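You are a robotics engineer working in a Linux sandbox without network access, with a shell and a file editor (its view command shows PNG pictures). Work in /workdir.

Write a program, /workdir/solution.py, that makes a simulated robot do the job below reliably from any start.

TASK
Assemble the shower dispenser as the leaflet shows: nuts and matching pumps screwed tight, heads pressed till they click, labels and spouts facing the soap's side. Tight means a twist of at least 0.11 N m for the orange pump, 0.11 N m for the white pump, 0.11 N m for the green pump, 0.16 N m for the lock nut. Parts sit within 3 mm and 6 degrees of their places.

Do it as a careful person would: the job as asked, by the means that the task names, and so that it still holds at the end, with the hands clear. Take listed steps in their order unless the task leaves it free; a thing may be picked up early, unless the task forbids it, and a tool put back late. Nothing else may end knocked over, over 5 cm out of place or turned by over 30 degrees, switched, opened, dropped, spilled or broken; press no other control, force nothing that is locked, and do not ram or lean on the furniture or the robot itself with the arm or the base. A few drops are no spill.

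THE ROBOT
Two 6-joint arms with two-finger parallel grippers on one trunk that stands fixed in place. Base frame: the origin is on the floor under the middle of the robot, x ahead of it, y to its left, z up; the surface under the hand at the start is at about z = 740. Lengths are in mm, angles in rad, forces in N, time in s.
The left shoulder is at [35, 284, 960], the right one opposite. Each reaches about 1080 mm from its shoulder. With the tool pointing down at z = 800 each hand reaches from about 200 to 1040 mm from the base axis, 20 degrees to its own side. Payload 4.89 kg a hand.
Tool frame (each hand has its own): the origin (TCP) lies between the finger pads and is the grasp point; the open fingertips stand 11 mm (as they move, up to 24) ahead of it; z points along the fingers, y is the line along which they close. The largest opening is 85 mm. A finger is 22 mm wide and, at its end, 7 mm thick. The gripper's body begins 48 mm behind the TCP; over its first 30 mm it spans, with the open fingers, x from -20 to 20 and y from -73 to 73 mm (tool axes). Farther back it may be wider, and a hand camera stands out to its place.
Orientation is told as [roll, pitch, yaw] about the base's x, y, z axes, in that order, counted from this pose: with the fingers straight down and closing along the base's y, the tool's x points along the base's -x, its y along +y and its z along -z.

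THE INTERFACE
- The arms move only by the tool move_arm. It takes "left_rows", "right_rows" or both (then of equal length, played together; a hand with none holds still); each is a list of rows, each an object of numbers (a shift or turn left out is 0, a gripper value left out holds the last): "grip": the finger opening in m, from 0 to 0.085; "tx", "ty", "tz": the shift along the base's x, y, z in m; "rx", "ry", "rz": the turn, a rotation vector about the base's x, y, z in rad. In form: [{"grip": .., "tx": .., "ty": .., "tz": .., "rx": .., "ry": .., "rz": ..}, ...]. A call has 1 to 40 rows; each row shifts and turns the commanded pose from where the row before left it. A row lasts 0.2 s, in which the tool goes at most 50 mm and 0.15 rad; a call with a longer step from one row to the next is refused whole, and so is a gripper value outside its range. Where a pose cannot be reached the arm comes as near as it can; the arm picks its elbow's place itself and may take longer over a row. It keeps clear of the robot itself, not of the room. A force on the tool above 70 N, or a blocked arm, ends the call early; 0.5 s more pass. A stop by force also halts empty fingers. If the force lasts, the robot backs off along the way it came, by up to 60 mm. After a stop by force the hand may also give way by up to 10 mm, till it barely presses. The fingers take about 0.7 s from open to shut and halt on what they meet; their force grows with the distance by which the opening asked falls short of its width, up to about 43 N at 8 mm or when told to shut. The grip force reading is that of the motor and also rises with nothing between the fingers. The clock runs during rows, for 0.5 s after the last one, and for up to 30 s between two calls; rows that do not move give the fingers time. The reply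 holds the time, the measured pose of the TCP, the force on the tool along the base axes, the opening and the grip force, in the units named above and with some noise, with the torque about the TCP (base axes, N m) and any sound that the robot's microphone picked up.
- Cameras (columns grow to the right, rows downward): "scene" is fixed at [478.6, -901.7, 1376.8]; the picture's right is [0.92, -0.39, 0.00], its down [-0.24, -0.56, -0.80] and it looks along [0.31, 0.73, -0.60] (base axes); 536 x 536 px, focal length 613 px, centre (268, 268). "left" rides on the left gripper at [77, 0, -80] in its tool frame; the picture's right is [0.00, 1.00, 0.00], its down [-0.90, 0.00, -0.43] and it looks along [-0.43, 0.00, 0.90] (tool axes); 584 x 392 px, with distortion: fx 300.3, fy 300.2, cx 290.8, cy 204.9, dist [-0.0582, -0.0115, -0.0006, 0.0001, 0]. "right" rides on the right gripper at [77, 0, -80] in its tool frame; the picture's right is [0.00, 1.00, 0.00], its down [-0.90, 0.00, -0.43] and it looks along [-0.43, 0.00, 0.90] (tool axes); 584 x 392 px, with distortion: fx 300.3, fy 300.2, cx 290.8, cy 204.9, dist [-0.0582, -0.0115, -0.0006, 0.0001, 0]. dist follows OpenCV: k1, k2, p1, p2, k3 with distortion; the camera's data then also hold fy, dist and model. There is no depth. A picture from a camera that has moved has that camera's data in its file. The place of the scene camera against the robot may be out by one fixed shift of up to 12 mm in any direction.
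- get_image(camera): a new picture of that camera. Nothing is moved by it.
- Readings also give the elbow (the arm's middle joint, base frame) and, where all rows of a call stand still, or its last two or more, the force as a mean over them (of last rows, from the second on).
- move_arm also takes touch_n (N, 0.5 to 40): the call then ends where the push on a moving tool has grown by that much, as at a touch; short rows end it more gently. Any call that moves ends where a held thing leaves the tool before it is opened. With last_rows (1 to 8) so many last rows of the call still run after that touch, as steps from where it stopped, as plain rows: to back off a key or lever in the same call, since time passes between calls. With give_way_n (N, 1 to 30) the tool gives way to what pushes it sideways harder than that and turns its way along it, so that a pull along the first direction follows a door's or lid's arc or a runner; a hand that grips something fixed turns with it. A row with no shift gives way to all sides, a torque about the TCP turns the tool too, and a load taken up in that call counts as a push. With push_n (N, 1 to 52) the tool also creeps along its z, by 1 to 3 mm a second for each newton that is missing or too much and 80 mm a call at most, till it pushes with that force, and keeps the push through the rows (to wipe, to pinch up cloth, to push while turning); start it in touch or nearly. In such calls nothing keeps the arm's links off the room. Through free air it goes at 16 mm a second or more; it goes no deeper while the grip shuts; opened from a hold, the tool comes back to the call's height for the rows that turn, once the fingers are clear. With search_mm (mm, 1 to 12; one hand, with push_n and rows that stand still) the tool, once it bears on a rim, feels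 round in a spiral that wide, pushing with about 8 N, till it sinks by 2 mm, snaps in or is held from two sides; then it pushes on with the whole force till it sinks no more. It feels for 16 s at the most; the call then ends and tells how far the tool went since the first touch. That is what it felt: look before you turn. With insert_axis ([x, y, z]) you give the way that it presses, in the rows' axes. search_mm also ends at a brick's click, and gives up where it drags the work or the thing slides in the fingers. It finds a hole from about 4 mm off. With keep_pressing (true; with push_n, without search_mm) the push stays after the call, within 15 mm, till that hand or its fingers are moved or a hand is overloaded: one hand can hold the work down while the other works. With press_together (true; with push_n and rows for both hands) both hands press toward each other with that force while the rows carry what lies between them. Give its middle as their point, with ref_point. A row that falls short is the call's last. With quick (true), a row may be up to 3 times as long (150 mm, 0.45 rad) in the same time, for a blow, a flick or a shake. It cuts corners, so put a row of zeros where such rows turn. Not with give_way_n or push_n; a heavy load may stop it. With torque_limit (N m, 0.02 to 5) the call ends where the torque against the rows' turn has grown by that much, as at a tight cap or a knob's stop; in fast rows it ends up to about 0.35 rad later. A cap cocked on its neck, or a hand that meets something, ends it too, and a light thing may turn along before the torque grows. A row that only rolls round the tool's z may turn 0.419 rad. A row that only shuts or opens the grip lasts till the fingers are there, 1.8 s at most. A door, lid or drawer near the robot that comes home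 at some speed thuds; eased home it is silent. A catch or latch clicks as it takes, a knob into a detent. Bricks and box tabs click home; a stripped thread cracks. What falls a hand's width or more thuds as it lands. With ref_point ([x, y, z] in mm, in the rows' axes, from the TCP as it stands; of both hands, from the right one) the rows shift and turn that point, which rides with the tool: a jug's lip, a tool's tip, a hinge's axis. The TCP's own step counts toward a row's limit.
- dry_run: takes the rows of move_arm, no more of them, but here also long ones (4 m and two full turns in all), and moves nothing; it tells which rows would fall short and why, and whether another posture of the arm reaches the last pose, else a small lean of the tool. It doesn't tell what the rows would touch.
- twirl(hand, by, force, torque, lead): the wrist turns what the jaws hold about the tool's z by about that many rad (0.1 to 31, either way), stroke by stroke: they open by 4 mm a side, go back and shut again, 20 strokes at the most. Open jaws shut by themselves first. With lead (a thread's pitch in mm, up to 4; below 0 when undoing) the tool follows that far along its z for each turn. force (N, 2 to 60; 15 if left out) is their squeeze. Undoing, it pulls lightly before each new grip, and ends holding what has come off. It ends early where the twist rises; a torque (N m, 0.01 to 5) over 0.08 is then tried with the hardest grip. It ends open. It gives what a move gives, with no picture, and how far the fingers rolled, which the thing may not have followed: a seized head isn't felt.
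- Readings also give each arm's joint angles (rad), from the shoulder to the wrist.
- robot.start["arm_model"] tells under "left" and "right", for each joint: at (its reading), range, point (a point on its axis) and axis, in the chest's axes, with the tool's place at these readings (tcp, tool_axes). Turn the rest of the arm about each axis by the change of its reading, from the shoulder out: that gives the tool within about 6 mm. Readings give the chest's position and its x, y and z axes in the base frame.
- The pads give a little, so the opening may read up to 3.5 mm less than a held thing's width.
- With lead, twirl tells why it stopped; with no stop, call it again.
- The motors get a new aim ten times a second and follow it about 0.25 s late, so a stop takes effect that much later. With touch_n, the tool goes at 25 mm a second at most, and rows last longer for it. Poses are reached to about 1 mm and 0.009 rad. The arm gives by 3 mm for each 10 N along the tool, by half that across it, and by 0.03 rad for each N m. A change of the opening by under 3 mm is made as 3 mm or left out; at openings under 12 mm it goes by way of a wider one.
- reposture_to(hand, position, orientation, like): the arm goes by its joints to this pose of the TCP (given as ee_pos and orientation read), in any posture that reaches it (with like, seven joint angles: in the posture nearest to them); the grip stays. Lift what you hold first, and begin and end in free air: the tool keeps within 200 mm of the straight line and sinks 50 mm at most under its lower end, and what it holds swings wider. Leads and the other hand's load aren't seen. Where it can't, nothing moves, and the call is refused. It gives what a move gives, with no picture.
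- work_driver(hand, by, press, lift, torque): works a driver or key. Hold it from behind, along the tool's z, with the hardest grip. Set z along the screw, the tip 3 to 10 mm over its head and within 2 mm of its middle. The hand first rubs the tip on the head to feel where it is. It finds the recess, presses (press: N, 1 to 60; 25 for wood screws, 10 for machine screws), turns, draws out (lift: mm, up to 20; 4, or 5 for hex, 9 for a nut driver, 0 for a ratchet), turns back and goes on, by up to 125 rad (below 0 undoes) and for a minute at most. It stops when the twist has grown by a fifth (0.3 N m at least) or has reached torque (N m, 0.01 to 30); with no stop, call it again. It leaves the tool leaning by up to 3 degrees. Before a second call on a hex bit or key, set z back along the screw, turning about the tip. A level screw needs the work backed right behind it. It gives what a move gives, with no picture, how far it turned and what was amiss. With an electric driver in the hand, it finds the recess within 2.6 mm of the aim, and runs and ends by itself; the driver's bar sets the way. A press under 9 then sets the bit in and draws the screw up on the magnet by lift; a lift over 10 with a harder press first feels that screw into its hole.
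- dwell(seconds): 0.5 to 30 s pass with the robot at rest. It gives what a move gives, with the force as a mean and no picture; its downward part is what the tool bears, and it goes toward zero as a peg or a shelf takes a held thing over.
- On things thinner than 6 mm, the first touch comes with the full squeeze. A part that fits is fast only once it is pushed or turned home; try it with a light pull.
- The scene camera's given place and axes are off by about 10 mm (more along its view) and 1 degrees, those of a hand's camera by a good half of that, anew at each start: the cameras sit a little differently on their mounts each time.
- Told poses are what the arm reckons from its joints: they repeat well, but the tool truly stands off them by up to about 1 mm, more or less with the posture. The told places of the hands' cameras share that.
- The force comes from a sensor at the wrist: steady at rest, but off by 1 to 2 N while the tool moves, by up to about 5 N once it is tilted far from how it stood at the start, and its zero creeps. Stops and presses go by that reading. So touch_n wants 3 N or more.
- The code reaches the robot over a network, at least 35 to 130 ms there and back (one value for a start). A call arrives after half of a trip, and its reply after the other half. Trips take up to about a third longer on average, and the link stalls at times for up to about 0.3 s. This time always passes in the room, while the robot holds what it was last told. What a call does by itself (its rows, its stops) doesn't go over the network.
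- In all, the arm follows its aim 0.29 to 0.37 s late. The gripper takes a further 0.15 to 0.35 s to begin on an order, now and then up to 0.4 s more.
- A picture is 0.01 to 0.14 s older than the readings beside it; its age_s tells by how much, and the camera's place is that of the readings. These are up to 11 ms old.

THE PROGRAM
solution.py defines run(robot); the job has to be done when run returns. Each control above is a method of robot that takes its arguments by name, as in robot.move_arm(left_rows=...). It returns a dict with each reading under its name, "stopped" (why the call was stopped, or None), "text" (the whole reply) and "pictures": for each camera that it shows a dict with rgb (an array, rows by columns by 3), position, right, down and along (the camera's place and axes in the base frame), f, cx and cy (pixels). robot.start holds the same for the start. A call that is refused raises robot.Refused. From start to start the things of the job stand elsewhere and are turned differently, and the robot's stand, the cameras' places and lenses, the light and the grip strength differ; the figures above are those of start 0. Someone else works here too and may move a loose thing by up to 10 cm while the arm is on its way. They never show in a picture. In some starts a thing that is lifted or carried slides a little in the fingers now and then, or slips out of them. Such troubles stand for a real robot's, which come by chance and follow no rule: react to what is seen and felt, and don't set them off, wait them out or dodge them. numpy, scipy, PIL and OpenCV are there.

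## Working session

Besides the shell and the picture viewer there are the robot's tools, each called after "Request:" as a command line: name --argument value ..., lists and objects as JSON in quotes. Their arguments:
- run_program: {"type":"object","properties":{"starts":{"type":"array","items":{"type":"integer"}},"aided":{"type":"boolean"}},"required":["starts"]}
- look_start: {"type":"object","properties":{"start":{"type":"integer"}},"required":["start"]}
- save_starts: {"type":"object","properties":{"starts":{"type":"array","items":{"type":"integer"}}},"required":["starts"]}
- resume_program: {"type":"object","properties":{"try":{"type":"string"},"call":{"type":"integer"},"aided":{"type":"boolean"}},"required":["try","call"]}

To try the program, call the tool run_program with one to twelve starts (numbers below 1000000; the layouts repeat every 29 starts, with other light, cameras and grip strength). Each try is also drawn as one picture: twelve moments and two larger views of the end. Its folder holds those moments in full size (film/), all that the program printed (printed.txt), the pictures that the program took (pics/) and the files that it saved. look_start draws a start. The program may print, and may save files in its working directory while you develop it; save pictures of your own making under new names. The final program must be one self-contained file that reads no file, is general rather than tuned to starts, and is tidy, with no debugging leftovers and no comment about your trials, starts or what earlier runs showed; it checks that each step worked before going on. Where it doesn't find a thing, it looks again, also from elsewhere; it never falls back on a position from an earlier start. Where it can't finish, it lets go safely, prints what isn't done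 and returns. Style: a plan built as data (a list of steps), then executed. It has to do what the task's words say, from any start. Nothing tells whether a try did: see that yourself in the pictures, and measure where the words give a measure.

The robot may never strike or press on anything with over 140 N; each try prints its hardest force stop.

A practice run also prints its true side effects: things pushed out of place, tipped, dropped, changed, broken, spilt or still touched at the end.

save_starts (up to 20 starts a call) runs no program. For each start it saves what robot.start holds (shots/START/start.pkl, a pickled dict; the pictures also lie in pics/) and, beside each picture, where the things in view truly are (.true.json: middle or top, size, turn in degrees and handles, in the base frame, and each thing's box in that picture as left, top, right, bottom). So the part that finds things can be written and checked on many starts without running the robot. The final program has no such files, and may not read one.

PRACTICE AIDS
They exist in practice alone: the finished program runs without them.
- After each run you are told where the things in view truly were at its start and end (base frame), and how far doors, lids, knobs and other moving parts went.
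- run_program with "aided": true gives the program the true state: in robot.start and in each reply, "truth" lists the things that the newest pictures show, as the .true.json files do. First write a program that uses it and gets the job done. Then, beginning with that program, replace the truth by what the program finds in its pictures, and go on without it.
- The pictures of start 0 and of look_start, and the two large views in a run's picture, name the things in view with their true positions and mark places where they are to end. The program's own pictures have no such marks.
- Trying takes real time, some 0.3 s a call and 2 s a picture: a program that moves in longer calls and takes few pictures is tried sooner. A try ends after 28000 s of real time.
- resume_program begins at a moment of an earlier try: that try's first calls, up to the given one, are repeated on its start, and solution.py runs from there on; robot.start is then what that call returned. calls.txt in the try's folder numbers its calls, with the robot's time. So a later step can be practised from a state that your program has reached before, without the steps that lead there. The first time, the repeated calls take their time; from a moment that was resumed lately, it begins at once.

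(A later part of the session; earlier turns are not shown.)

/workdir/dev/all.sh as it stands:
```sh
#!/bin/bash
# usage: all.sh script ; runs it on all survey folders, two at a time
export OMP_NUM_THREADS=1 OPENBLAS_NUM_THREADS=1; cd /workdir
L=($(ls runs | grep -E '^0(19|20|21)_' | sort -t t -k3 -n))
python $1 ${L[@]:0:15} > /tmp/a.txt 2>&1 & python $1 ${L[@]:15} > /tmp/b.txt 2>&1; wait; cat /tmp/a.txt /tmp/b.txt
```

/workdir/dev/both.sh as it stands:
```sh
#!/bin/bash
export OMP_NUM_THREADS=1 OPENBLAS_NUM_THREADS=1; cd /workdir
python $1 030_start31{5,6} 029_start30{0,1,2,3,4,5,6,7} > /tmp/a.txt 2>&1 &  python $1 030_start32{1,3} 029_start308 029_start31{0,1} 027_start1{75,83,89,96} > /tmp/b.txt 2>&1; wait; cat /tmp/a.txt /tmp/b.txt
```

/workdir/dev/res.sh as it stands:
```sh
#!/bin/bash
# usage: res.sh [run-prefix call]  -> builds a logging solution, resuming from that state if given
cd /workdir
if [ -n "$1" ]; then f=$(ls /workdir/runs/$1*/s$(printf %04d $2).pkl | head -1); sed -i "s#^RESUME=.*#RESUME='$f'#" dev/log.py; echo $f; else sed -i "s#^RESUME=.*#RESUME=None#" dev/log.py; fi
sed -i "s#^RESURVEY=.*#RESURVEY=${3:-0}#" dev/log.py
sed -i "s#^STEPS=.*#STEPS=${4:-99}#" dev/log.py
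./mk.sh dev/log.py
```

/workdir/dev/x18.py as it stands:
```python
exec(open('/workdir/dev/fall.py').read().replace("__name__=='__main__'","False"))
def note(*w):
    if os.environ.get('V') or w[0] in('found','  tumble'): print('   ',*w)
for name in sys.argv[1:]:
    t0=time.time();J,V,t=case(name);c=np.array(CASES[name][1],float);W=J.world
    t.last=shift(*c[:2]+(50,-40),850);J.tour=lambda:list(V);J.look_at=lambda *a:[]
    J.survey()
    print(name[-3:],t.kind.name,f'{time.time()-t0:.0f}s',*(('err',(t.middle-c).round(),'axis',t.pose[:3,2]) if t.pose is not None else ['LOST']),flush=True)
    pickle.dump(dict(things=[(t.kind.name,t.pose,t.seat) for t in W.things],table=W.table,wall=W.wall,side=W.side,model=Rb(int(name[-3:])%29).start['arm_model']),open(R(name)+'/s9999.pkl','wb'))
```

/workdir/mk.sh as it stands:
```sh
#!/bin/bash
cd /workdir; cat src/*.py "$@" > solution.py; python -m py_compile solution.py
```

View /workdir/pics/m.png

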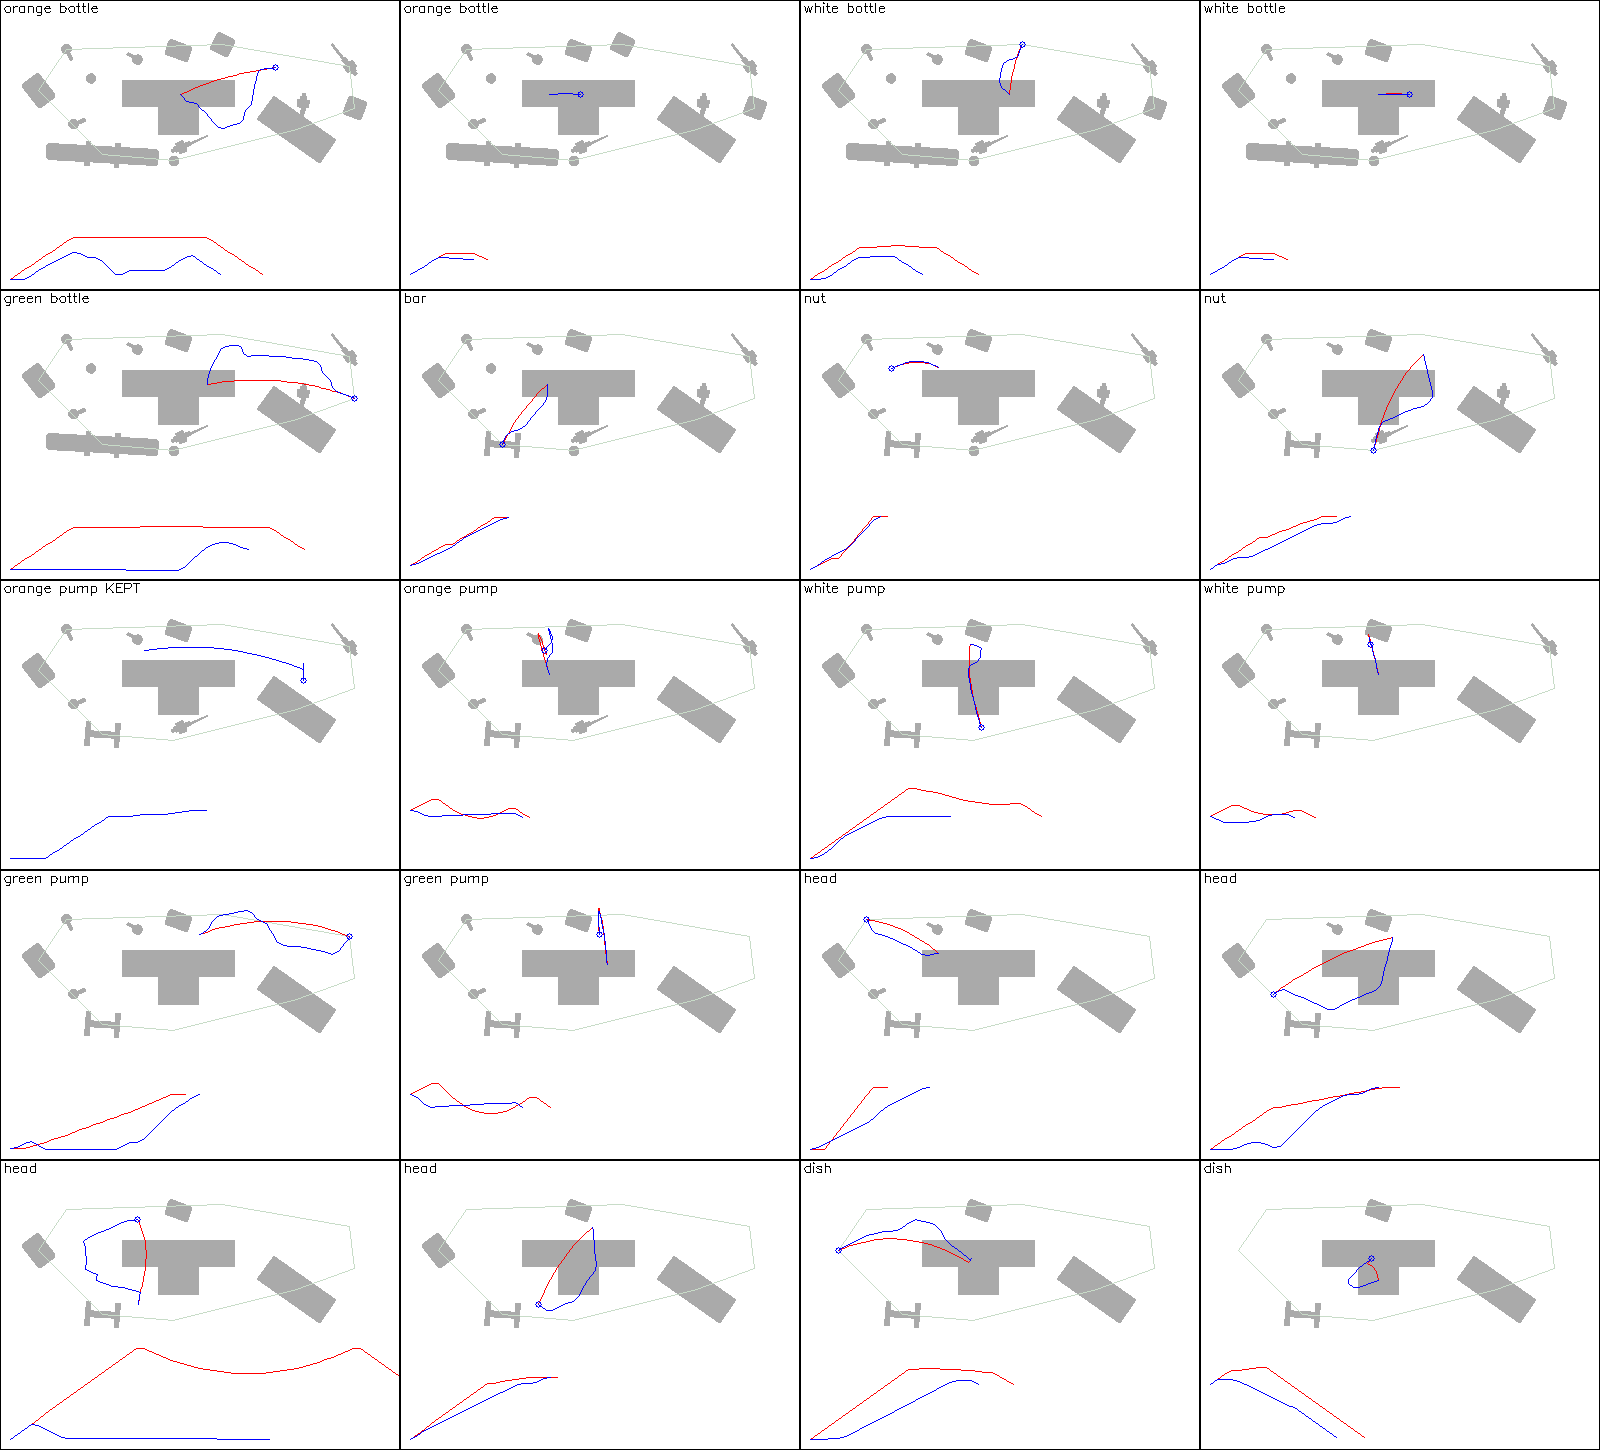

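```bash
cd /workdir; time dev/all.sh dev/x43.py 2>&1 | sed 's/np.float64//g'
```

```text
0 20s [] paths 28 kept 0 long kept 0 dt mean 0.14 max 0.38 rows [561, 488] height [(138.0), (90.0)] min gap 14.0
1 20s [] paths 29 kept 1 long kept 1 dt mean 0.13 max 0.52 rows [578, 483] height [(139.0), (94.0)] min gap 14.7
2 24s [] paths 29 kept 0 long kept 0 dt mean 0.16 max 0.53 rows [603, 514] height [(132.0), (84.0)] min gap 13.4
3 24s [] paths 29 kept 1 long kept 1 dt mean 0.15 max 0.36 rows [525, 481] height [(129.0), (92.0)] min gap 13.9
4 21s [] paths 30 kept 0 long kept 0 dt mean 0.12 max 0.35 rows [547, 446] height [(133.0), (96.0)] min gap 14.9
5 20s [] paths 29 kept 1 long kept 1 dt mean 0.14 max 0.68 rows [530, 481] height [(128.0), (93.0)] min gap 14.4
6 22s [] paths 29 kept 0 long kept 0 dt mean 0.12 max 0.49 rows [500, 503] height [(126.0), (91.0)] min gap 14.4
7 30s ['PULL63'] paths 36 kept 1 long kept 1 dt mean 0.13 max 0.38 rows [793, 656] height [(131.0), (75.0)] min gap 10.5
8 19s [] paths 28 kept 0 long kept 0 dt mean 0.12 max 0.29 rows [508, 498] height [(130.0), (86.0)] min gap 15.3
9 19s [] paths 28 kept 0 long kept 0 dt mean 0.13 max 0.35 rows [489, 485] height [(128.0), (90.0)] min gap 14.4
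10 21s [] paths 29 kept 0 long kept 0 dt mean 0.17 max 0.86 rows [568, 538] height [(131.0), (87.0)] min gap 16.1
11 21s [] paths 30 kept 0 long kept 0 dt mean 0.12 max 0.24 rows [579, 507] height [(130.0), (83.0)] min gap 12.1
12 20s [] paths 30 kept 0 long kept 0 dt mean 0.13 max 0.32 rows [600, 505] height [(137.0), (89.0)] min gap 14.2
13 27s [] paths 32 kept 0 long kept 0 dt mean 0.17 max 1.01 rows [672, 570] height [(135.0), (82.0)] min gap 16.9
14 19s [] paths 28 kept 0 long kept 0 dt mean 0.13 max 0.38 rows [548, 488] height [(133.0), (79.0)] min gap 14.6
15 21s [] paths 30 kept 0 long kept 0 dt mean 0.14 max 0.40 rows [581, 483] height [(130.0), (85.0)] min gap 14.7
16 21s [] paths 30 kept 0 long kept 0 dt mean 0.11 max 0.26 rows [562, 526] height [(125.0), (82.0)] min gap 10.8
17 26s ['NOVIEW', 'PULL35', 'NOVIEW'] paths 27 kept 1 long kept 1 dt mean 0.15 max 0.55 rows [492, 450] height [(136.0), (95.0)] min gap 11.8
18 20s [] paths 27 kept 0 long kept 0 dt mean 0.17 max 0.49 rows [518, 483] height [(135.0), (89.0)] min gap 14.6
19 17s [] paths 27 kept 2 long kept 2 dt mean 0.13 max 0.45 rows [492, 459] height [(133.0), (90.0)] min gap 15.1
20 19s [] paths 28 kept 0 long kept 0 dt mean 0.13 max 0.36 rows [526, 481] height [(130.0), (91.0)] min gap 10.8
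21 22s [] paths 29 kept 0 long kept 0 dt mean 0.15 max 0.44 rows [590, 533] height [(132.0), (82.0)] min gap 13.2
22 24s [] paths 29 kept 0 long kept 0 dt mean 0.15 max 0.72 rows [570, 507] height [(129.0), (83.0)] min gap 9.9
23 26s [] paths 31 kept 0 long kept 0 dt mean 0.12 max 0.30 rows [624, 542] height [(124.0), (82.0)] min gap 10.8
24 22s [] paths 30 kept 0 long kept 0 dt mean 0.12 max 0.30 rows [594, 531] height [(135.0), (82.0)] min gap 13.5
25 21s [] paths 32 kept 0 long kept 0 dt mean 0.10 max 0.28 rows [597, 549] height [(123.0), (89.0)] min gap 14.2
26 21s [] paths 29 kept 1 long kept 1 dt mean 0.16 max 0.48 rows [543, 490] height [(132.0), (97.0)] min gap 15.2
27 24s [] paths 31 kept 0 long kept 0 dt mean 0.15 max 0.64 rows [599, 544] height [(129.0), (87.0)] min gap 13.2
28 18s [] paths 26 kept 1 long kept 1 dt mean 0.11 max 0.30 rows [415, 414] height [(124.0), (100.0)] min gap 16.0
real	5m28.583s
user	10m15.336s
sys	0m10.808s
```

```bash
cd /workdir; cat /tmp/x39.txt | tail -3; time dev/both.sh dev/x18.py 2>&1 | grep -v "^   " | cut -c1-150
```

```text
042_start260 22s tours 1 []
042_start261 23s tours 1 []
042_start262 24s tours 1 []
315 white bottle 26s err [-1. -0.  2.] axis [-0.09  1.   -0.02]
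316 white bottle 25s err [ 1. -1.  1.] axis [ 0.07  0.97 -0.24]
300 orange bottle 30s err [1. 0. 1.] axis [ 0.98 -0.2   0.  ]
301 green bottle 7s err [-0. -0. -0.] axis [ 0.97 -0.24  0.01]
302 green bottle 7s err [1. 1. 0.] axis [ 0.96  0.29 -0.  ]
303 orange bottle 24s err [-0.  0.  0.] axis [0. 0. 1.]
304 white bottle 23s err [-0. -1.  1.] axis [-0.86  0.5  -0.12]
305 orange bottle 23s err [0. 0. 0.] axis [-0.   -0.01  1.  ]
306 bar 4s err [ 0. -1.  0.] axis [0. 0. 1.]
307 white bottle 24s err [1. 0. 1.] axis [ 0.05 -1.   -0.01]
321 bar 23s err [ 0.  1. -1.] axis [ 0.01 -0.    1.  ]
323 white bottle 27s err [ 0. -0.  1.] axis [-0.02  1.   -0.01]
308 green bottle 24s err [ 1. -0.  0.] axis [-0.02  0.    1.  ]
310 green bottle 7s err [-0. -0.  0.] axis [0. 0. 1.]
311 green bottle 24s err [-0.  0. -0.] axis [ 0. -0.  1.]
175 white bottle 26s err [ 1. -0. -0.] axis [-0.01  0.    1.  ]
183 bar 23s err [-0.  0.  0.] axis [0.01 0.08 1.  ]
189 orange bottle 24s err [0. 0. 0.] axis [0.01 0.   1.  ]
196 bar 28s err [ 1.  1. -0.] axis [-0.04 -0.    1.  ]
real	3m27.325s
user	6m27.820s
sys	0m10.060s
```

```bash
cd /workdir; export OMP_NUM_THREADS=1 OPENBLAS_NUM_THREADS=1; (timeout 560 python dev/x41.py "range(0,70)" > /tmp/a.txt 2>&1 & timeout 560 python dev/x41.py "range(70,140)" > /tmp/b.txt 2>&1; wait); cat /tmp/a.txt /tmp/b.txt | wc -l; cat /tmp/a.txt /tmp/b.txt | grep -i "FAILED\|Error\|UNREACH\|Trace" | cut -c1-300;  cat /tmp/a.txt /tmp/b.txt | grep bottle | cut -c1-170
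```

```text
140
40 239 head up [ 884. -180.] gap 4 5s [PINCH 300 4.4s] <there is no room for the hand> FAILED
60 228 nut over [856. -54.] gap 4 6s [PINCH 300 5.0s] <there is no room for the hand> FAILED
3 249 white bottle up [ 756. -129.] gap 8 1s wB:r
11 228 white bottle lie2 [ 778. -322.] gap 5 3s wB:r wB:r
25 239 green bottle lie2 [ 994. -323.] gap 25 9s [PINCH 300 4.4s] (w50 c3.9 tilts [33. 59.] goalz [0. 0. 1.]) gB:r <the green bottle lay awkwardly> gB:r
29 249 orange bottle lie [853. -48.] gap 1 5s [HO 0.0s at [850. 172. 920.] left tilts [ 0. 45.] room 6.3 j [ 0.32 -0.38  1.52] [0.41 0.28 1.9 ]] oB:l oB:r
32 249 green bottle lie2 [ 895. -111.] gap 25 4s gB:r gB:r NOVIEW
34 228 orange bottle up [ 793. -277.] gap 5 1s oB:r
36 232 green bottle lie [ 809. -338.] gap 7 2s gB:r gB:r
44 239 white bottle lie2 [ 875. -433.] gap 6 4s wB:r wB:r wB:r
53 249 orange bottle lie2 [904. -32.] gap 21 3s oB:r oB:r
65 228 orange bottle lie [ 611. -529.] gap 8 2s oB:r oB:l
75 239 green bottle up [ 876. -354.] gap 25 1s gB:r
85 239 orange bottle lie2 [1017. -260.] gap 2 2s oB:r oB:r
88 239 green bottle lie2 [ 857. -286.] gap 7 3s gB:r gB:r
102 232 green bottle lie [ 742. -253.] gap 2 3s gB:r gB:r
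111 232 green bottle lie2 [ 785. -318.] gap 13 2s gB:r gB:r
112 228 white bottle lie2 [ 881. -322.] gap 11 5s wB:r wB:r wB:r
113 232 orange bottle lie2 [ 654. -573.] gap 21 3s oB:r oB:r
116 228 green bottle lie [ 854. -370.] gap 5 2s gB:r gB:r
126 232 orange bottle up [ 907. -497.] gap 21 1s oB:r
127 239 orange bottle lie [ 955. -302.] gap 9 5s [HO 0.0s at [831.   7. 920.] right tilts [15. 45.] room 13.3 j [ 1.11 -0.11 -1.38] [ 1.12 -0.07  1.47]] oB:r oB:r
132 249 white bottle up [683. -49.] gap 1 1s wB:r
136 249 white bottle lie [896. -92.] gap 25 3s wB:l wB:r
```

```bash
cd /workdir; rm -rf src_old5; cp -r src src_old5; dev/res.sh; grep -n "^RESUME\|^STEPS\|^RESURVEY" solution.py
```

```text
2188:RESUME=None
2189:STEPS=99
2190:RESURVEY=0
```

Request:
run_program --starts '[263,264,265,266,267,268,269,270,271,272,273,274]'

```text
start 263: the program ran to its end; ended at 2444 s after 819 calls; force stops 0; side effects: none; picture: runs/043_start263/film.png
truly, at the start (base frame, mm): shower rack middle [763.0, -65.0, 803.0], turned -90.0 degrees; shampoo bottle middle [903.0, -489.0, 803.0], turned 83.0 degrees; conditioner bottle middle [709.0, -489.0, 803.0], turned 142.0 degrees; body wash bottle middle [880.0, -396.0, 803.0], turned -101.0 degrees; lock bar middle [642.0, 121.0, 754.0], turned -92.0 degrees; teal soap dish middle [846.0, 221.0, 748.0], turned -173.0 degrees; pink soap middle [905.0, -26.0, 751.0], turned -133.0 degrees; orange pump middle [815.0, -341.0, 754.0], turned -44.0 degrees; pump head middle [900.0, 51.0, 750.0], turned -6.0 degrees; white pump middle [932.0, -223.0, 754.0], turned 55.0 degrees; pump head middle [828.0, 148.0, 750.0], turned 127.0 degrees; green pump middle [853.0, -137.0, 754.0], turned 177.0 degrees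; pump head middle [719.0, 213.0, 750.0], turned 6.0 degrees; lock nut middle [662.0, -203.0, 747.0], turned -168.0 degrees; lock nut middle [886.0, -164.0, 747.0], turned 2.0 degrees; pump holder middle [695.0, -345.0, 777.0], turned -90.0 degrees
truly, at the end (base frame, mm): shower rack middle [762.0, -64.0, 803.0], turned -89.0 degrees; shampoo bottle middle [793.0, 8.0, 809.0], turned -89.0 degrees; conditioner bottle middle [795.0, -62.0, 809.0], turned -89.0 degrees; body wash bottle middle [796.0, -134.0, 809.0], turned -89.0 degrees; lock bar middle [794.0, -64.0, 849.0], turned -89.0 degrees; teal soap dish middle [729.0, -66.0, 754.0], turned -89.0 degrees; pink soap middle [728.0, -65.0, 761.0], turned -88.0 degrees; orange pump middle [793.0, 8.0, 844.0], turned 144.0 degrees; pump head middle [786.0, -63.0, 894.0], turned -87.0 degrees; white pump middle [795.0, -62.0, 844.0], turned 134.0 degrees; pump head middle [787.0, -134.0, 894.0], turned -90.0 degrees; green pump middle [796.0, -134.0, 844.0], turned -132.0 degrees; pump head middle [784.0, 8.0, 894.0], turned -89.0 degrees; lock nut middle [791.0, 62.0, 858.0], turned -159.0 degrees; lock nut middle [797.0, -189.0, 858.0], turned -163.0 degrees
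[117] Mishap: the bar slipped out of the fingers
[265] Mishap: the orange pump slipped out of the fingers
[525] Mishap: the head slipped out of the fingers
[648] Mishap: the head slipped out of the fingers
calls 819, real 3057s, cpu 166s

start 264: the program ran to its end; ended at 1801 s after 572 calls; force stops 0; side effects: none; picture: runs/043_start264/film.png
truly, at the start (base frame, mm): shower rack middle [763.0, 35.0, 803.0], turned -90.0 degrees; shampoo bottle middle [793.0, -248.0, 803.0], turned 16.0 degrees; conditioner bottle middle [906.0, -320.0, 803.0], turned -43.0 degrees; body wash bottle middle [693.0, -418.0, 803.0], turned -68.0 degrees; lock bar middle [656.0, 273.0, 754.0], turned -90.0 degrees; teal soap dish middle [845.0, 243.0, 748.0], turned 167.0 degrees; pink soap middle [909.0, 59.0, 751.0], turned -16.0 degrees; orange pump middle [616.0, -334.0, 755.0], turned 72.0 degrees; pump head middle [744.0, 233.0, 750.0], turned -80.0 degrees; white pump middle [663.0, -93.0, 754.0], turned -174.0 degrees; pump head middle [943.0, 248.0, 750.0], turned -160.0 degrees; green pump middle [932.0, -192.0, 754.0], turned -136.0 degrees; pump head middle [849.0, 333.0, 750.0], turned -46.0 degrees; lock nut middle [652.0, 49.0, 747.0], turned 121.0 degrees; lock nut middle [639.0, -6.0, 747.0], turned 85.0 degrees; bar rest middle [656.0, 273.0, 746.0], turned -90.0 degrees
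truly, at the end (base frame, mm): shower rack middle [762.0, 35.0, 803.0], turned -90.0 degrees; shampoo bottle middle [795.0, 106.0, 809.0], turned -89.0 degrees; conditioner bottle middle [795.0, 34.0, 809.0], turned -90.0 degrees; body wash bottle middle [794.0, -38.0, 809.0], turned -90.0 degrees; lock bar middle [794.0, 35.0, 849.0], turned -90.0 degrees; teal soap dish middle [727.0, 35.0, 754.0], turned -90.0 degrees; pink soap middle [728.0, 35.0, 761.0], turned 90.0 degrees; orange pump middle [795.0, 106.0, 844.0], turned 0.0 degrees; pump head middle [784.0, -37.0, 894.0], turned -91.0 degrees; white pump middle [795.0, 34.0, 844.0], turned 96.0 degrees; pump head middle [786.0, 34.0, 894.0], turned -89.0 degrees; green pump middle [793.0, -38.0, 844.0], turned -90.0 degrees; pump head middle [786.0, 106.0, 894.0], turned -91.0 degrees; lock nut middle [793.0, -92.0, 858.0], turned 85.0 degrees; lock nut middle [794.0, 160.0, 858.0], turned 147.0 degrees
[119] Mishap: the bar slipped out of the fingers
[180] Mishap: the bar slipped out of the fingers
calls 572, real 2483s, cpu 93s

start 265: the program ran to its end; ended at 1792 s after 588 calls; force stops 0; side effects: none; picture: runs/043_start265/film.png
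truly, at the start (base frame, mm): shower rack middle [763.0, -115.0, 803.0], turned -90.0 degrees; shampoo bottle middle [928.0, -386.0, 803.0], turned -61.0 degrees; conditioner bottle middle [861.0, -501.0, 803.0], turned -77.0 degrees; body wash bottle middle [910.0, -244.0, 803.0], turned 6.0 degrees; lock bar middle [651.0, 131.0, 754.0], turned -84.0 degrees; teal soap dish middle [795.0, 151.0, 748.0], turned 82.0 degrees; pink soap middle [646.0, -82.0, 751.0], turned -167.0 degrees; orange pump middle [805.0, -363.0, 754.0], turned 115.0 degrees; pump head middle [879.0, -17.0, 750.0], turned 165.0 degrees; white pump middle [906.0, -314.0, 754.0], turned -135.0 degrees; pump head middle [899.0, 168.0, 750.0], turned -93.0 degrees; green pump middle [753.0, -371.0, 754.0], turned 64.0 degrees; pump head middle [899.0, 41.0, 750.0], turned 71.0 degrees; lock nut middle [876.0, -83.0, 747.0], turned -10.0 degrees; lock nut middle [925.0, -303.0, 747.0], turned -130.0 degrees; bar rest middle [651.0, 131.0, 746.0], turned -84.0 degrees
truly, at the end (base frame, mm): shower rack middle [762.0, -115.0, 803.0], turned -89.0 degrees; shampoo bottle middle [793.0, -43.0, 809.0], turned -90.0 degrees; conditioner bottle middle [794.0, -114.0, 809.0], turned -89.0 degrees; body wash bottle middle [794.0, -186.0, 809.0], turned -93.0 degrees; lock bar middle [793.0, -114.0, 849.0], turned -90.0 degrees; teal soap dish middle [728.0, -116.0, 754.0], turned 90.0 degrees; pink soap middle [727.0, -115.0, 761.0], turned -90.0 degrees; orange pump middle [793.0, -43.0, 844.0], turned -135.0 degrees; pump head middle [785.0, -114.0, 894.0], turned -90.0 degrees; white pump middle [794.0, -114.0, 844.0], turned 131.0 degrees; pump head middle [784.0, -43.0, 894.0], turned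 -91.0 degrees; green pump middle [794.0, -186.0, 844.0], turned 178.0 degrees; pump head middle [785.0, -186.0, 894.0], turned -90.0 degrees; lock nut middle [792.0, 11.0, 858.0], turned -161.0 degrees; lock nut middle [795.0, -241.0, 858.0], turned -174.0 degrees
[339] Mishap: the fingers met something on their way round the head
[512] Mishap: the soap does not sit right
calls 588, real 2348s, cpu 87s

start 266: the program ran to its end; ended at 2252 s after 776 calls; force stops 0; side effects: none; picture: runs/043_start266/film.png
truly, at the start (base frame, mm): shower rack middle [763.0, -15.0, 803.0], turned -90.0 degrees; shampoo bottle middle [734.0, -425.0, 803.0], turned 79.0 degrees; conditioner bottle middle [903.0, -453.0, 803.0], turned 19.0 degrees; body wash bottle middle [637.0, 20.0, 803.0], turned 15.0 degrees; lock bar middle [670.0, 207.0, 754.0], turned -90.0 degrees; teal soap dish middle [903.0, 262.0, 748.0], turned 131.0 degrees; pink soap middle [926.0, 3.0, 751.0], turned -148.0 degrees; orange pump middle [902.0, -284.0, 754.0], turned -93.0 degrees; pump head middle [818.0, 293.0, 750.0], turned 89.0 degrees; white pump middle [773.0, -358.0, 754.0], turned 133.0 degrees; pump head middle [902.0, 181.0, 750.0], turned 69.0 degrees; green pump middle [655.0, -79.0, 754.0], turned 129.0 degrees; pump head middle [906.0, 80.0, 750.0], turned 43.0 degrees; lock nut middle [867.0, -167.0, 747.0], turned 82.0 degrees; lock nut middle [635.0, -437.0, 747.0], turned 174.0 degrees; pump holder middle [698.0, -283.0, 777.0], turned -85.0 degrees
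truly, at the end (base frame, mm): shower rack middle [762.0, -15.0, 803.0], turned -91.0 degrees; shampoo bottle middle [796.0, 56.0, 809.0], turned -91.0 degrees; conditioner bottle middle [795.0, -16.0, 809.0], turned -90.0 degrees; body wash bottle middle [794.0, -88.0, 809.0], turned -91.0 degrees; lock bar middle [795.0, -15.0, 849.0], turned -91.0 degrees; teal soap dish middle [728.0, -16.0, 754.0], turned 89.0 degrees; pink soap middle [728.0, -15.0, 761.0], turned -91.0 degrees; orange pump middle [796.0, 56.0, 844.0], turned -56.0 degrees; pump head middle [787.0, 56.0, 894.0], turned -91.0 degrees; white pump middle [795.0, -16.0, 844.0], turned 0.0 degrees; pump head middle [785.0, -88.0, 894.0], turned -91.0 degrees; green pump middle [794.0, -88.0, 844.0], turned -132.0 degrees; pump head middle [786.0, -16.0, 894.0], turned -92.0 degrees; lock nut middle [796.0, 110.0, 858.0], turned -122.0 degrees
[87] Mishap: the white bottle does not go in
[258] Mishap: the nut slipped out of the fingers
[337] Mishap: the orange pump is not where it was
[433] Mishap: the white pump slipped out of the fingers
[700] Mishap: the soap does not sit right
calls 776, real 2854s, cpu 107s

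start 267: the program ran to its end; ended at 1714 s after 530 calls; force stops 0; side effects: none; picture: runs/043_start267/film.png
truly, at the start (base frame, mm): shower rack middle [770.0, 47.0, 803.0], turned -93.0 degrees; shampoo bottle middle [785.0, -167.0, 803.0], turned -51.0 degrees; conditioner bottle middle [894.0, -89.0, 803.0], turned -59.0 degrees; body wash bottle middle [869.0, -250.0, 803.0], turned -99.0 degrees; lock bar middle [666.0, 249.0, 754.0], turned -91.0 degrees; teal soap dish middle [864.0, 366.0, 748.0], turned 66.0 degrees; pink soap middle [907.0, 11.0, 751.0], turned -82.0 degrees; orange pump middle [877.0, -351.0, 754.0], turned -150.0 degrees; pump head middle [890.0, 104.0, 750.0], turned -171.0 degrees; white pump middle [732.0, -364.0, 754.0], turned -12.0 degrees; pump head middle [909.0, 281.0, 750.0], turned -28.0 degrees; green pump middle [624.0, -153.0, 754.0], turned -68.0 degrees; pump head middle [747.0, 329.0, 750.0], turned -23.0 degrees; lock nut middle [649.0, -413.0, 747.0], turned 108.0 degrees; lock nut middle [657.0, 56.0, 747.0], turned -23.0 degrees; pump holder middle [695.0, -245.0, 777.0], turned -90.0 degrees
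truly, at the end (base frame, mm): shower rack middle [770.0, 47.0, 803.0], turned -93.0 degrees; shampoo bottle middle [805.0, 117.0, 809.0], turned -92.0 degrees; conditioner bottle middle [802.0, 45.0, 809.0], turned -93.0 degrees; body wash bottle middle [798.0, -27.0, 809.0], turned -93.0 degrees; lock bar middle [802.0, 45.0, 849.0], turned -93.0 degrees; teal soap dish middle [735.0, 48.0, 754.0], turned 87.0 degrees; pink soap middle [736.0, 49.0, 761.0], turned 87.0 degrees; orange pump middle [805.0, 117.0, 844.0], turned -20.0 degrees; pump head middle [789.0, -26.0, 894.0], turned -92.0 degrees; white pump middle [802.0, 45.0, 844.0], turned 17.0 degrees; pump head middle [793.0, 46.0, 894.0], turned -93.0 degrees; green pump middle [798.0, -27.0, 844.0], turned -144.0 degrees; pump head middle [796.0, 117.0, 894.0], turned -92.0 degrees; lock nut middle [795.0, -80.0, 858.0], turned 103.0 degrees; lock nut middle [808.0, 171.0, 858.0], turned -17.0 degrees
[455] Mishap: the soap does not sit right
calls 530, real 2327s, cpu 85s

start 268: the program ran to its end; ended at 2386 s after 794 calls; force stops 0; side effects: none; picture: runs/043_start268/film.png
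truly, at the start (base frame, mm): shower rack middle [871.0, -113.0, 803.0], turned -91.0 degrees; shampoo bottle middle [1024.0, -241.0, 803.0], turned -26.0 degrees; conditioner bottle middle [834.0, -552.0, 803.0], turned -52.0 degrees; body wash bottle middle [880.0, -367.0, 803.0], turned 67.0 degrees; lock bar middle [753.0, 114.0, 754.0], turned -90.0 degrees; teal soap dish middle [889.0, 142.0, 748.0], turned 22.0 degrees; pink soap middle [1003.0, -78.0, 751.0], turned -141.0 degrees; orange pump middle [713.0, -461.0, 754.0], turned -127.0 degrees; pump head middle [985.0, 22.0, 750.0], turned 4.0 degrees; white pump middle [751.0, -200.0, 754.0], turned 180.0 degrees; pump head middle [889.0, 220.0, 750.0], turned 9.0 degrees; green pump middle [975.0, -545.0, 754.0], turned -85.0 degrees; pump head middle [750.0, -72.0, 750.0], turned 68.0 degrees; lock nut middle [759.0, -133.0, 747.0], turned 171.0 degrees; lock nut middle [710.0, -297.0, 747.0], turned 87.0 degrees; pump holder middle [786.0, -377.0, 777.0], turned -92.0 degrees
truly, at the end (base frame, mm): shower rack middle [806.0, -110.0, 803.0], turned -94.0 degrees; shampoo bottle middle [842.0, -40.0, 809.0], turned -94.0 degrees; conditioner bottle middle [838.0, -112.0, 809.0], turned -94.0 degrees; body wash bottle middle [834.0, -184.0, 809.0], turned -93.0 degrees; lock bar middle [838.0, -112.0, 849.0], turned -94.0 degrees; teal soap dish middle [772.0, -107.0, 754.0], turned 86.0 degrees; pink soap middle [772.0, -107.0, 761.0], turned -94.0 degrees; orange pump middle [842.0, -40.0, 844.0], turned 162.0 degrees; pump head middle [825.0, -183.0, 894.0], turned -96.0 degrees; white pump middle [838.0, -112.0, 844.0], turned 71.0 degrees; pump head middle [829.0, -111.0, 894.0], turned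 -92.0 degrees; green pump middle [834.0, -184.0, 844.0], turned 22.0 degrees; pump head middle [833.0, -39.0, 894.0], turned -95.0 degrees; lock nut middle [846.0, 14.0, 858.0], turned -176.0 degrees; lock nut middle [830.0, -238.0, 858.0], turned 94.0 degrees
[119] Mishap: no white bottle or no rack is in sight
[218] Mishap: no white bottle or no rack is in sight
calls 794, real 3027s, cpu 147s

start 269: the program ran to its end; ended at 1500 s after 443 calls; force stops 0; side effects: none; picture: runs/043_start269/film.png
truly, at the start (base frame, mm): shower rack middle [774.0, -103.0, 803.0], turned -91.0 degrees; shampoo bottle middle [775.0, -449.0, 803.0], turned -30.0 degrees; conditioner bottle middle [767.0, -559.0, 803.0], turned 124.0 degrees; body wash bottle middle [896.0, -423.0, 803.0], turned 35.0 degrees; lock bar middle [643.0, 112.0, 754.0], turned -92.0 degrees; teal soap dish middle [798.0, 167.0, 748.0], turned -75.0 degrees; pink soap middle [895.0, 102.0, 751.0], turned -90.0 degrees; orange pump middle [700.0, -558.0, 754.0], turned 136.0 degrees; pump head middle [943.0, 247.0, 750.0], turned 16.0 degrees; white pump middle [595.0, -510.0, 754.0], turned -179.0 degrees; pump head middle [901.0, -85.0, 750.0], turned 150.0 degrees; green pump middle [852.0, -528.0, 754.0], turned 71.0 degrees; pump head middle [719.0, 240.0, 750.0], turned -162.0 degrees; lock nut middle [899.0, -271.0, 747.0], turned 168.0 degrees; lock nut middle [819.0, -310.0, 747.0], turned -87.0 degrees; pump holder middle [659.0, -419.0, 777.0], turned -83.0 degrees
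truly, at the end (base frame, mm): shower rack middle [774.0, -102.0, 803.0], turned -91.0 degrees; shampoo bottle middle [807.0, -31.0, 809.0], turned -91.0 degrees; conditioner bottle middle [806.0, -102.0, 809.0], turned -91.0 degrees; body wash bottle middle [805.0, -175.0, 809.0], turned -91.0 degrees; lock bar middle [806.0, -103.0, 849.0], turned -90.0 degrees; teal soap dish middle [739.0, -102.0, 754.0], turned -91.0 degrees; pink soap middle [740.0, -101.0, 761.0], turned -91.0 degrees; orange pump middle [807.0, -31.0, 844.0], turned 41.0 degrees; pump head middle [796.0, -174.0, 894.0], turned -93.0 degrees; white pump middle [806.0, -102.0, 844.0], turned -151.0 degrees; pump head middle [797.0, -101.0, 894.0], turned -92.0 degrees; green pump middle [805.0, -175.0, 844.0], turned 151.0 degrees; pump head middle [798.0, -31.0, 894.0], turned -89.0 degrees; lock nut middle [807.0, 23.0, 858.0], turned -177.0 degrees; lock nut middle [804.0, -229.0, 858.0], turned -128.0 degrees; pump holder middle [659.0, -419.0, 777.0], turned -83.0 degrees
calls 443, real 2053s, cpu 73s

start 270: the program ran to its end; ended at 1650 s after 462 calls; force stops 0; side effects: none; picture: runs/043_start270/film.png
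truly, at the start (base frame, mm): shower rack middle [776.0, -3.0, 803.0], turned -90.0 degrees; shampoo bottle middle [882.0, -308.0, 803.0], turned 163.0 degrees; conditioner bottle middle [754.0, -477.0, 803.0], turned -142.0 degrees; body wash bottle middle [933.0, -115.0, 803.0], turned 30.0 degrees; lock bar middle [662.0, 229.0, 754.0], turned -92.0 degrees; teal soap dish middle [799.0, 236.0, 748.0], turned 161.0 degrees; pink soap middle [912.0, 181.0, 751.0], turned -90.0 degrees; orange pump middle [882.0, -410.0, 754.0], turned 54.0 degrees; pump head middle [647.0, 16.0, 750.0], turned -145.0 degrees; white pump middle [737.0, -216.0, 754.0], turned 132.0 degrees; pump head middle [941.0, 64.0, 750.0], turned -16.0 degrees; green pump middle [722.0, -265.0, 754.0], turned -31.0 degrees; pump head middle [850.0, 354.0, 750.0], turned -171.0 degrees; lock nut middle [812.0, -215.0, 747.0], turned 137.0 degrees; lock nut middle [637.0, -66.0, 747.0], turned 63.0 degrees; bar rest middle [662.0, 229.0, 746.0], turned -92.0 degrees
truly, at the end (base frame, mm): shower rack middle [776.0, -3.0, 803.0], turned -90.0 degrees; shampoo bottle middle [809.0, 69.0, 809.0], turned -91.0 degrees; conditioner bottle middle [808.0, -3.0, 809.0], turned -91.0 degrees; body wash bottle middle [808.0, -75.0, 809.0], turned -90.0 degrees; lock bar middle [808.0, -3.0, 849.0], turned -90.0 degrees; teal soap dish middle [742.0, -3.0, 754.0], turned -91.0 degrees; pink soap middle [741.0, -3.0, 761.0], turned -89.0 degrees; orange pump middle [809.0, 69.0, 844.0], turned -166.0 degrees; pump head middle [800.0, 69.0, 894.0], turned -89.0 degrees; white pump middle [808.0, -3.0, 844.0], turned -133.0 degrees; pump head middle [799.0, -75.0, 894.0], turned -92.0 degrees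; green pump middle [808.0, -75.0, 844.0], turned -149.0 degrees; pump head middle [799.0, -4.0, 894.0], turned -88.0 degrees; lock nut middle [808.0, -129.0, 858.0], turned 144.0 degrees; lock nut middle [808.0, 123.0, 858.0], turned 74.0 degrees
calls 462, real 2273s, cpu 74s

start 271: the program ran to its end; ended at 1611 s after 464 calls; force stops 0; side effects: none; picture: runs/043_start271/film.png
truly, at the start (base frame, mm): shower rack middle [763.0, -15.0, 803.0], turned -90.0 degrees; shampoo bottle middle [902.0, -198.0, 803.0], turned 88.0 degrees; conditioner bottle middle [903.0, -298.0, 803.0], turned -7.0 degrees; body wash bottle middle [824.0, -227.0, 803.0], turned 158.0 degrees; lock bar middle [650.0, 219.0, 754.0], turned -87.0 degrees; teal soap dish middle [911.0, 244.0, 748.0], turned -62.0 degrees; pink soap middle [815.0, 198.0, 751.0], turned -78.0 degrees; orange pump middle [589.0, -165.0, 754.0], turned 147.0 degrees; pump head middle [809.0, 306.0, 750.0], turned -42.0 degrees; white pump middle [641.0, 6.0, 754.0], turned 7.0 degrees; pump head middle [892.0, -28.0, 750.0], turned -111.0 degrees; green pump middle [770.0, -457.0, 754.0], turned -75.0 degrees; pump head middle [927.0, 32.0, 750.0], turned -50.0 degrees; lock nut middle [944.0, -102.0, 747.0], turned 119.0 degrees; lock nut middle [647.0, -72.0, 747.0], turned -102.0 degrees; pump holder middle [668.0, -285.0, 777.0], turned -82.0 degrees
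truly, at the end (base frame, mm): shower rack middle [763.0, -15.0, 803.0], turned -90.0 degrees; shampoo bottle middle [795.0, 57.0, 809.0], turned -91.0 degrees; conditioner bottle middle [795.0, -15.0, 809.0], turned -91.0 degrees; body wash bottle middle [796.0, -87.0, 809.0], turned -90.0 degrees; lock bar middle [795.0, -16.0, 849.0], turned -90.0 degrees; teal soap dish middle [729.0, -15.0, 754.0], turned -90.0 degrees; pink soap middle [730.0, -15.0, 761.0], turned 89.0 degrees; orange pump middle [795.0, 57.0, 844.0], turned 119.0 degrees; pump head middle [786.0, 57.0, 894.0], turned -91.0 degrees; white pump middle [795.0, -15.0, 844.0], turned -136.0 degrees; pump head middle [786.0, -15.0, 894.0], turned -90.0 degrees; green pump middle [796.0, -87.0, 844.0], turned 139.0 degrees; pump head middle [787.0, -87.0, 894.0], turned -91.0 degrees; lock nut middle [795.0, -141.0, 858.0], turned 59.0 degrees; lock nut middle [795.0, 111.0, 858.0], turned -97.0 degrees
calls 464, real 2178s, cpu 77s

start 272: the program ran to its end; ended at 1641 s after 489 calls; force stops 0; side effects: none; picture: runs/043_start272/film.png
truly, at the start (base frame, mm): shower rack middle [767.0, -64.0, 803.0], turned -91.0 degrees; shampoo bottle middle [908.0, -178.0, 803.0], turned 135.0 degrees; conditioner bottle middle [732.0, -507.0, 803.0], turned -22.0 degrees; body wash bottle middle [854.0, -489.0, 803.0], turned -113.0 degrees; lock bar middle [659.0, 151.0, 754.0], turned -88.0 degrees; teal soap dish middle [888.0, 254.0, 748.0], turned 31.0 degrees; pink soap middle [836.0, 159.0, 751.0], turned 9.0 degrees; orange pump middle [633.0, -306.0, 755.0], turned -155.0 degrees; pump head middle [921.0, 96.0, 750.0], turned 73.0 degrees; white pump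 middle [900.0, -323.0, 754.0], turned 175.0 degrees; pump head middle [915.0, -43.0, 750.0], turned -31.0 degrees; green pump middle [648.0, -384.0, 754.0], turned -155.0 degrees; pump head middle [745.0, 253.0, 750.0], turned -53.0 degrees; lock nut middle [733.0, 154.0, 747.0], turned 175.0 degrees; lock nut middle [652.0, -505.0, 747.0], turned 150.0 degrees; bar rest middle [659.0, 151.0, 746.0], turned -88.0 degrees
truly, at the end (base frame, mm): shower rack middle [767.0, -64.0, 803.0], turned -91.0 degrees; shampoo bottle middle [800.0, 7.0, 809.0], turned -92.0 degrees; conditioner bottle middle [799.0, -64.0, 809.0], turned -92.0 degrees; body wash bottle middle [798.0, -136.0, 809.0], turned -91.0 degrees; lock bar middle [799.0, -64.0, 849.0], turned -91.0 degrees; teal soap dish middle [732.0, -63.0, 754.0], turned 89.0 degrees; pink soap middle [731.0, -64.0, 761.0], turned 89.0 degrees; orange pump middle [800.0, 7.0, 844.0], turned 66.0 degrees; pump head middle [790.0, -64.0, 894.0], turned -92.0 degrees; white pump middle [799.0, -64.0, 844.0], turned 88.0 degrees; pump head middle [789.0, -136.0, 894.0], turned -91.0 degrees; green pump middle [798.0, -136.0, 844.0], turned -136.0 degrees; pump head middle [791.0, 8.0, 894.0], turned -91.0 degrees; lock nut middle [801.0, 62.0, 858.0], turned 119.0 degrees; lock nut middle [797.0, -190.0, 858.0], turned 149.0 degrees
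calls 489, real 2260s, cpu 81s

start 273: the program ran to its end; ended at 1740 s after 538 calls; force stops 0; side effects: none; picture: runs/043_start273/film.png
truly, at the start (base frame, mm): shower rack middle [770.0, -102.0, 803.0], turned -92.0 degrees; shampoo bottle middle [794.0, -335.0, 803.0], turned -49.0 degrees; conditioner bottle middle [690.0, -549.0, 803.0], turned 36.0 degrees; body wash bottle middle [826.0, -423.0, 803.0], turned 68.0 degrees; lock bar middle [652.0, 119.0, 754.0], turned -92.0 degrees; teal soap dish middle [884.0, 233.0, 748.0], turned -3.0 degrees; pink soap middle [785.0, 134.0, 751.0], turned -123.0 degrees; orange pump middle [874.0, -150.0, 754.0], turned 52.0 degrees; pump head middle [901.0, 140.0, 750.0], turned 91.0 degrees; white pump middle [889.0, -505.0, 754.0], turned -8.0 degrees; pump head middle [850.0, 155.0, 750.0], turned 174.0 degrees; green pump middle [659.0, -95.0, 754.0], turned -53.0 degrees; pump head middle [898.0, 53.0, 750.0], turned 29.0 degrees; lock nut middle [880.0, -275.0, 747.0], turned -156.0 degrees; lock nut middle [918.0, -456.0, 747.0], turned 123.0 degrees; pump holder middle [695.0, -395.0, 777.0], turned -90.0 degrees
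truly, at the end (base frame, mm): shower rack middle [770.0, -102.0, 803.0], turned -92.0 degrees; shampoo bottle middle [805.0, -32.0, 809.0], turned -92.0 degrees; conditioner bottle middle [802.0, -103.0, 809.0], turned -91.0 degrees; body wash bottle middle [800.0, -176.0, 809.0], turned -91.0 degrees; lock bar middle [802.0, -104.0, 849.0], turned -92.0 degrees; teal soap dish middle [735.0, -100.0, 754.0], turned -92.0 degrees; pink soap middle [735.0, -100.0, 761.0], turned -92.0 degrees; orange pump middle [805.0, -32.0, 844.0], turned -132.0 degrees; pump head middle [796.0, -32.0, 894.0], turned -89.0 degrees; white pump middle [802.0, -103.0, 844.0], turned 149.0 degrees; pump head middle [791.0, -176.0, 894.0], turned -92.0 degrees; green pump middle [800.0, -176.0, 844.0], turned 125.0 degrees; pump head middle [793.0, -103.0, 894.0], turned -93.0 degrees; lock nut middle [797.0, -230.0, 858.0], turned 90.0 degrees; lock nut middle [806.0, 22.0, 858.0], turned 69.0 degrees
[393] Mishap: the fingers missed the head
calls 538, real 2356s, cpu 91s

start 274: the program ran to its end; ended at 1742 s after 509 calls; force stops 0; side effects: none; picture: runs/043_start274/film.png
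truly, at the start (base frame, mm): shower rack middle [764.0, -69.0, 803.0], turned -90.0 degrees; shampoo bottle middle [785.0, -294.0, 803.0], turned -97.0 degrees; conditioner bottle middle [839.0, -523.0, 803.0], turned -74.0 degrees; body wash bottle middle [629.0, -169.0, 803.0], turned -20.0 degrees; lock bar middle [670.0, 157.0, 754.0], turned -90.0 degrees; teal soap dish middle [928.0, -29.0, 748.0], turned -48.0 degrees; pink soap middle [835.0, 248.0, 751.0], turned 50.0 degrees; orange pump middle [617.0, -336.0, 754.0], turned -129.0 degrees; pump head middle [897.0, 89.0, 750.0], turned -9.0 degrees; white pump middle [857.0, -327.0, 754.0], turned -175.0 degrees; pump head middle [852.0, 111.0, 750.0], turned -174.0 degrees; green pump middle [768.0, -426.0, 754.0], turned -69.0 degrees; pump head middle [740.0, 129.0, 750.0], turned -157.0 degrees; lock nut middle [920.0, -235.0, 747.0], turned 65.0 degrees; lock nut middle [627.0, -31.0, 747.0], turned 161.0 degrees; bar rest middle [670.0, 157.0, 746.0], turned -90.0 degrees
truly, at the end (base frame, mm): shower rack middle [764.0, -68.0, 803.0], turned -90.0 degrees; shampoo bottle middle [796.0, 4.0, 809.0], turned -88.0 degrees; conditioner bottle middle [796.0, -68.0, 809.0], turned -91.0 degrees; body wash bottle middle [798.0, -140.0, 809.0], turned -90.0 degrees; lock bar middle [797.0, -68.0, 849.0], turned -90.0 degrees; teal soap dish middle [729.0, -68.0, 754.0], turned -90.0 degrees; pink soap middle [729.0, -69.0, 761.0], turned 90.0 degrees; orange pump middle [796.0, 4.0, 844.0], turned -24.0 degrees; pump head middle [787.0, -68.0, 894.0], turned -90.0 degrees; white pump middle [796.0, -68.0, 844.0], turned 89.0 degrees; pump head middle [789.0, -140.0, 894.0], turned -89.0 degrees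; green pump middle [798.0, -140.0, 844.0], turned 105.0 degrees; pump head middle [787.0, 3.0, 894.0], turned -89.0 degrees; lock nut middle [797.0, -194.0, 858.0], turned 15.0 degrees; lock nut middle [795.0, 58.0, 858.0], turned 177.0 degrees
calls 509, real 2303s, cpu 88s
```

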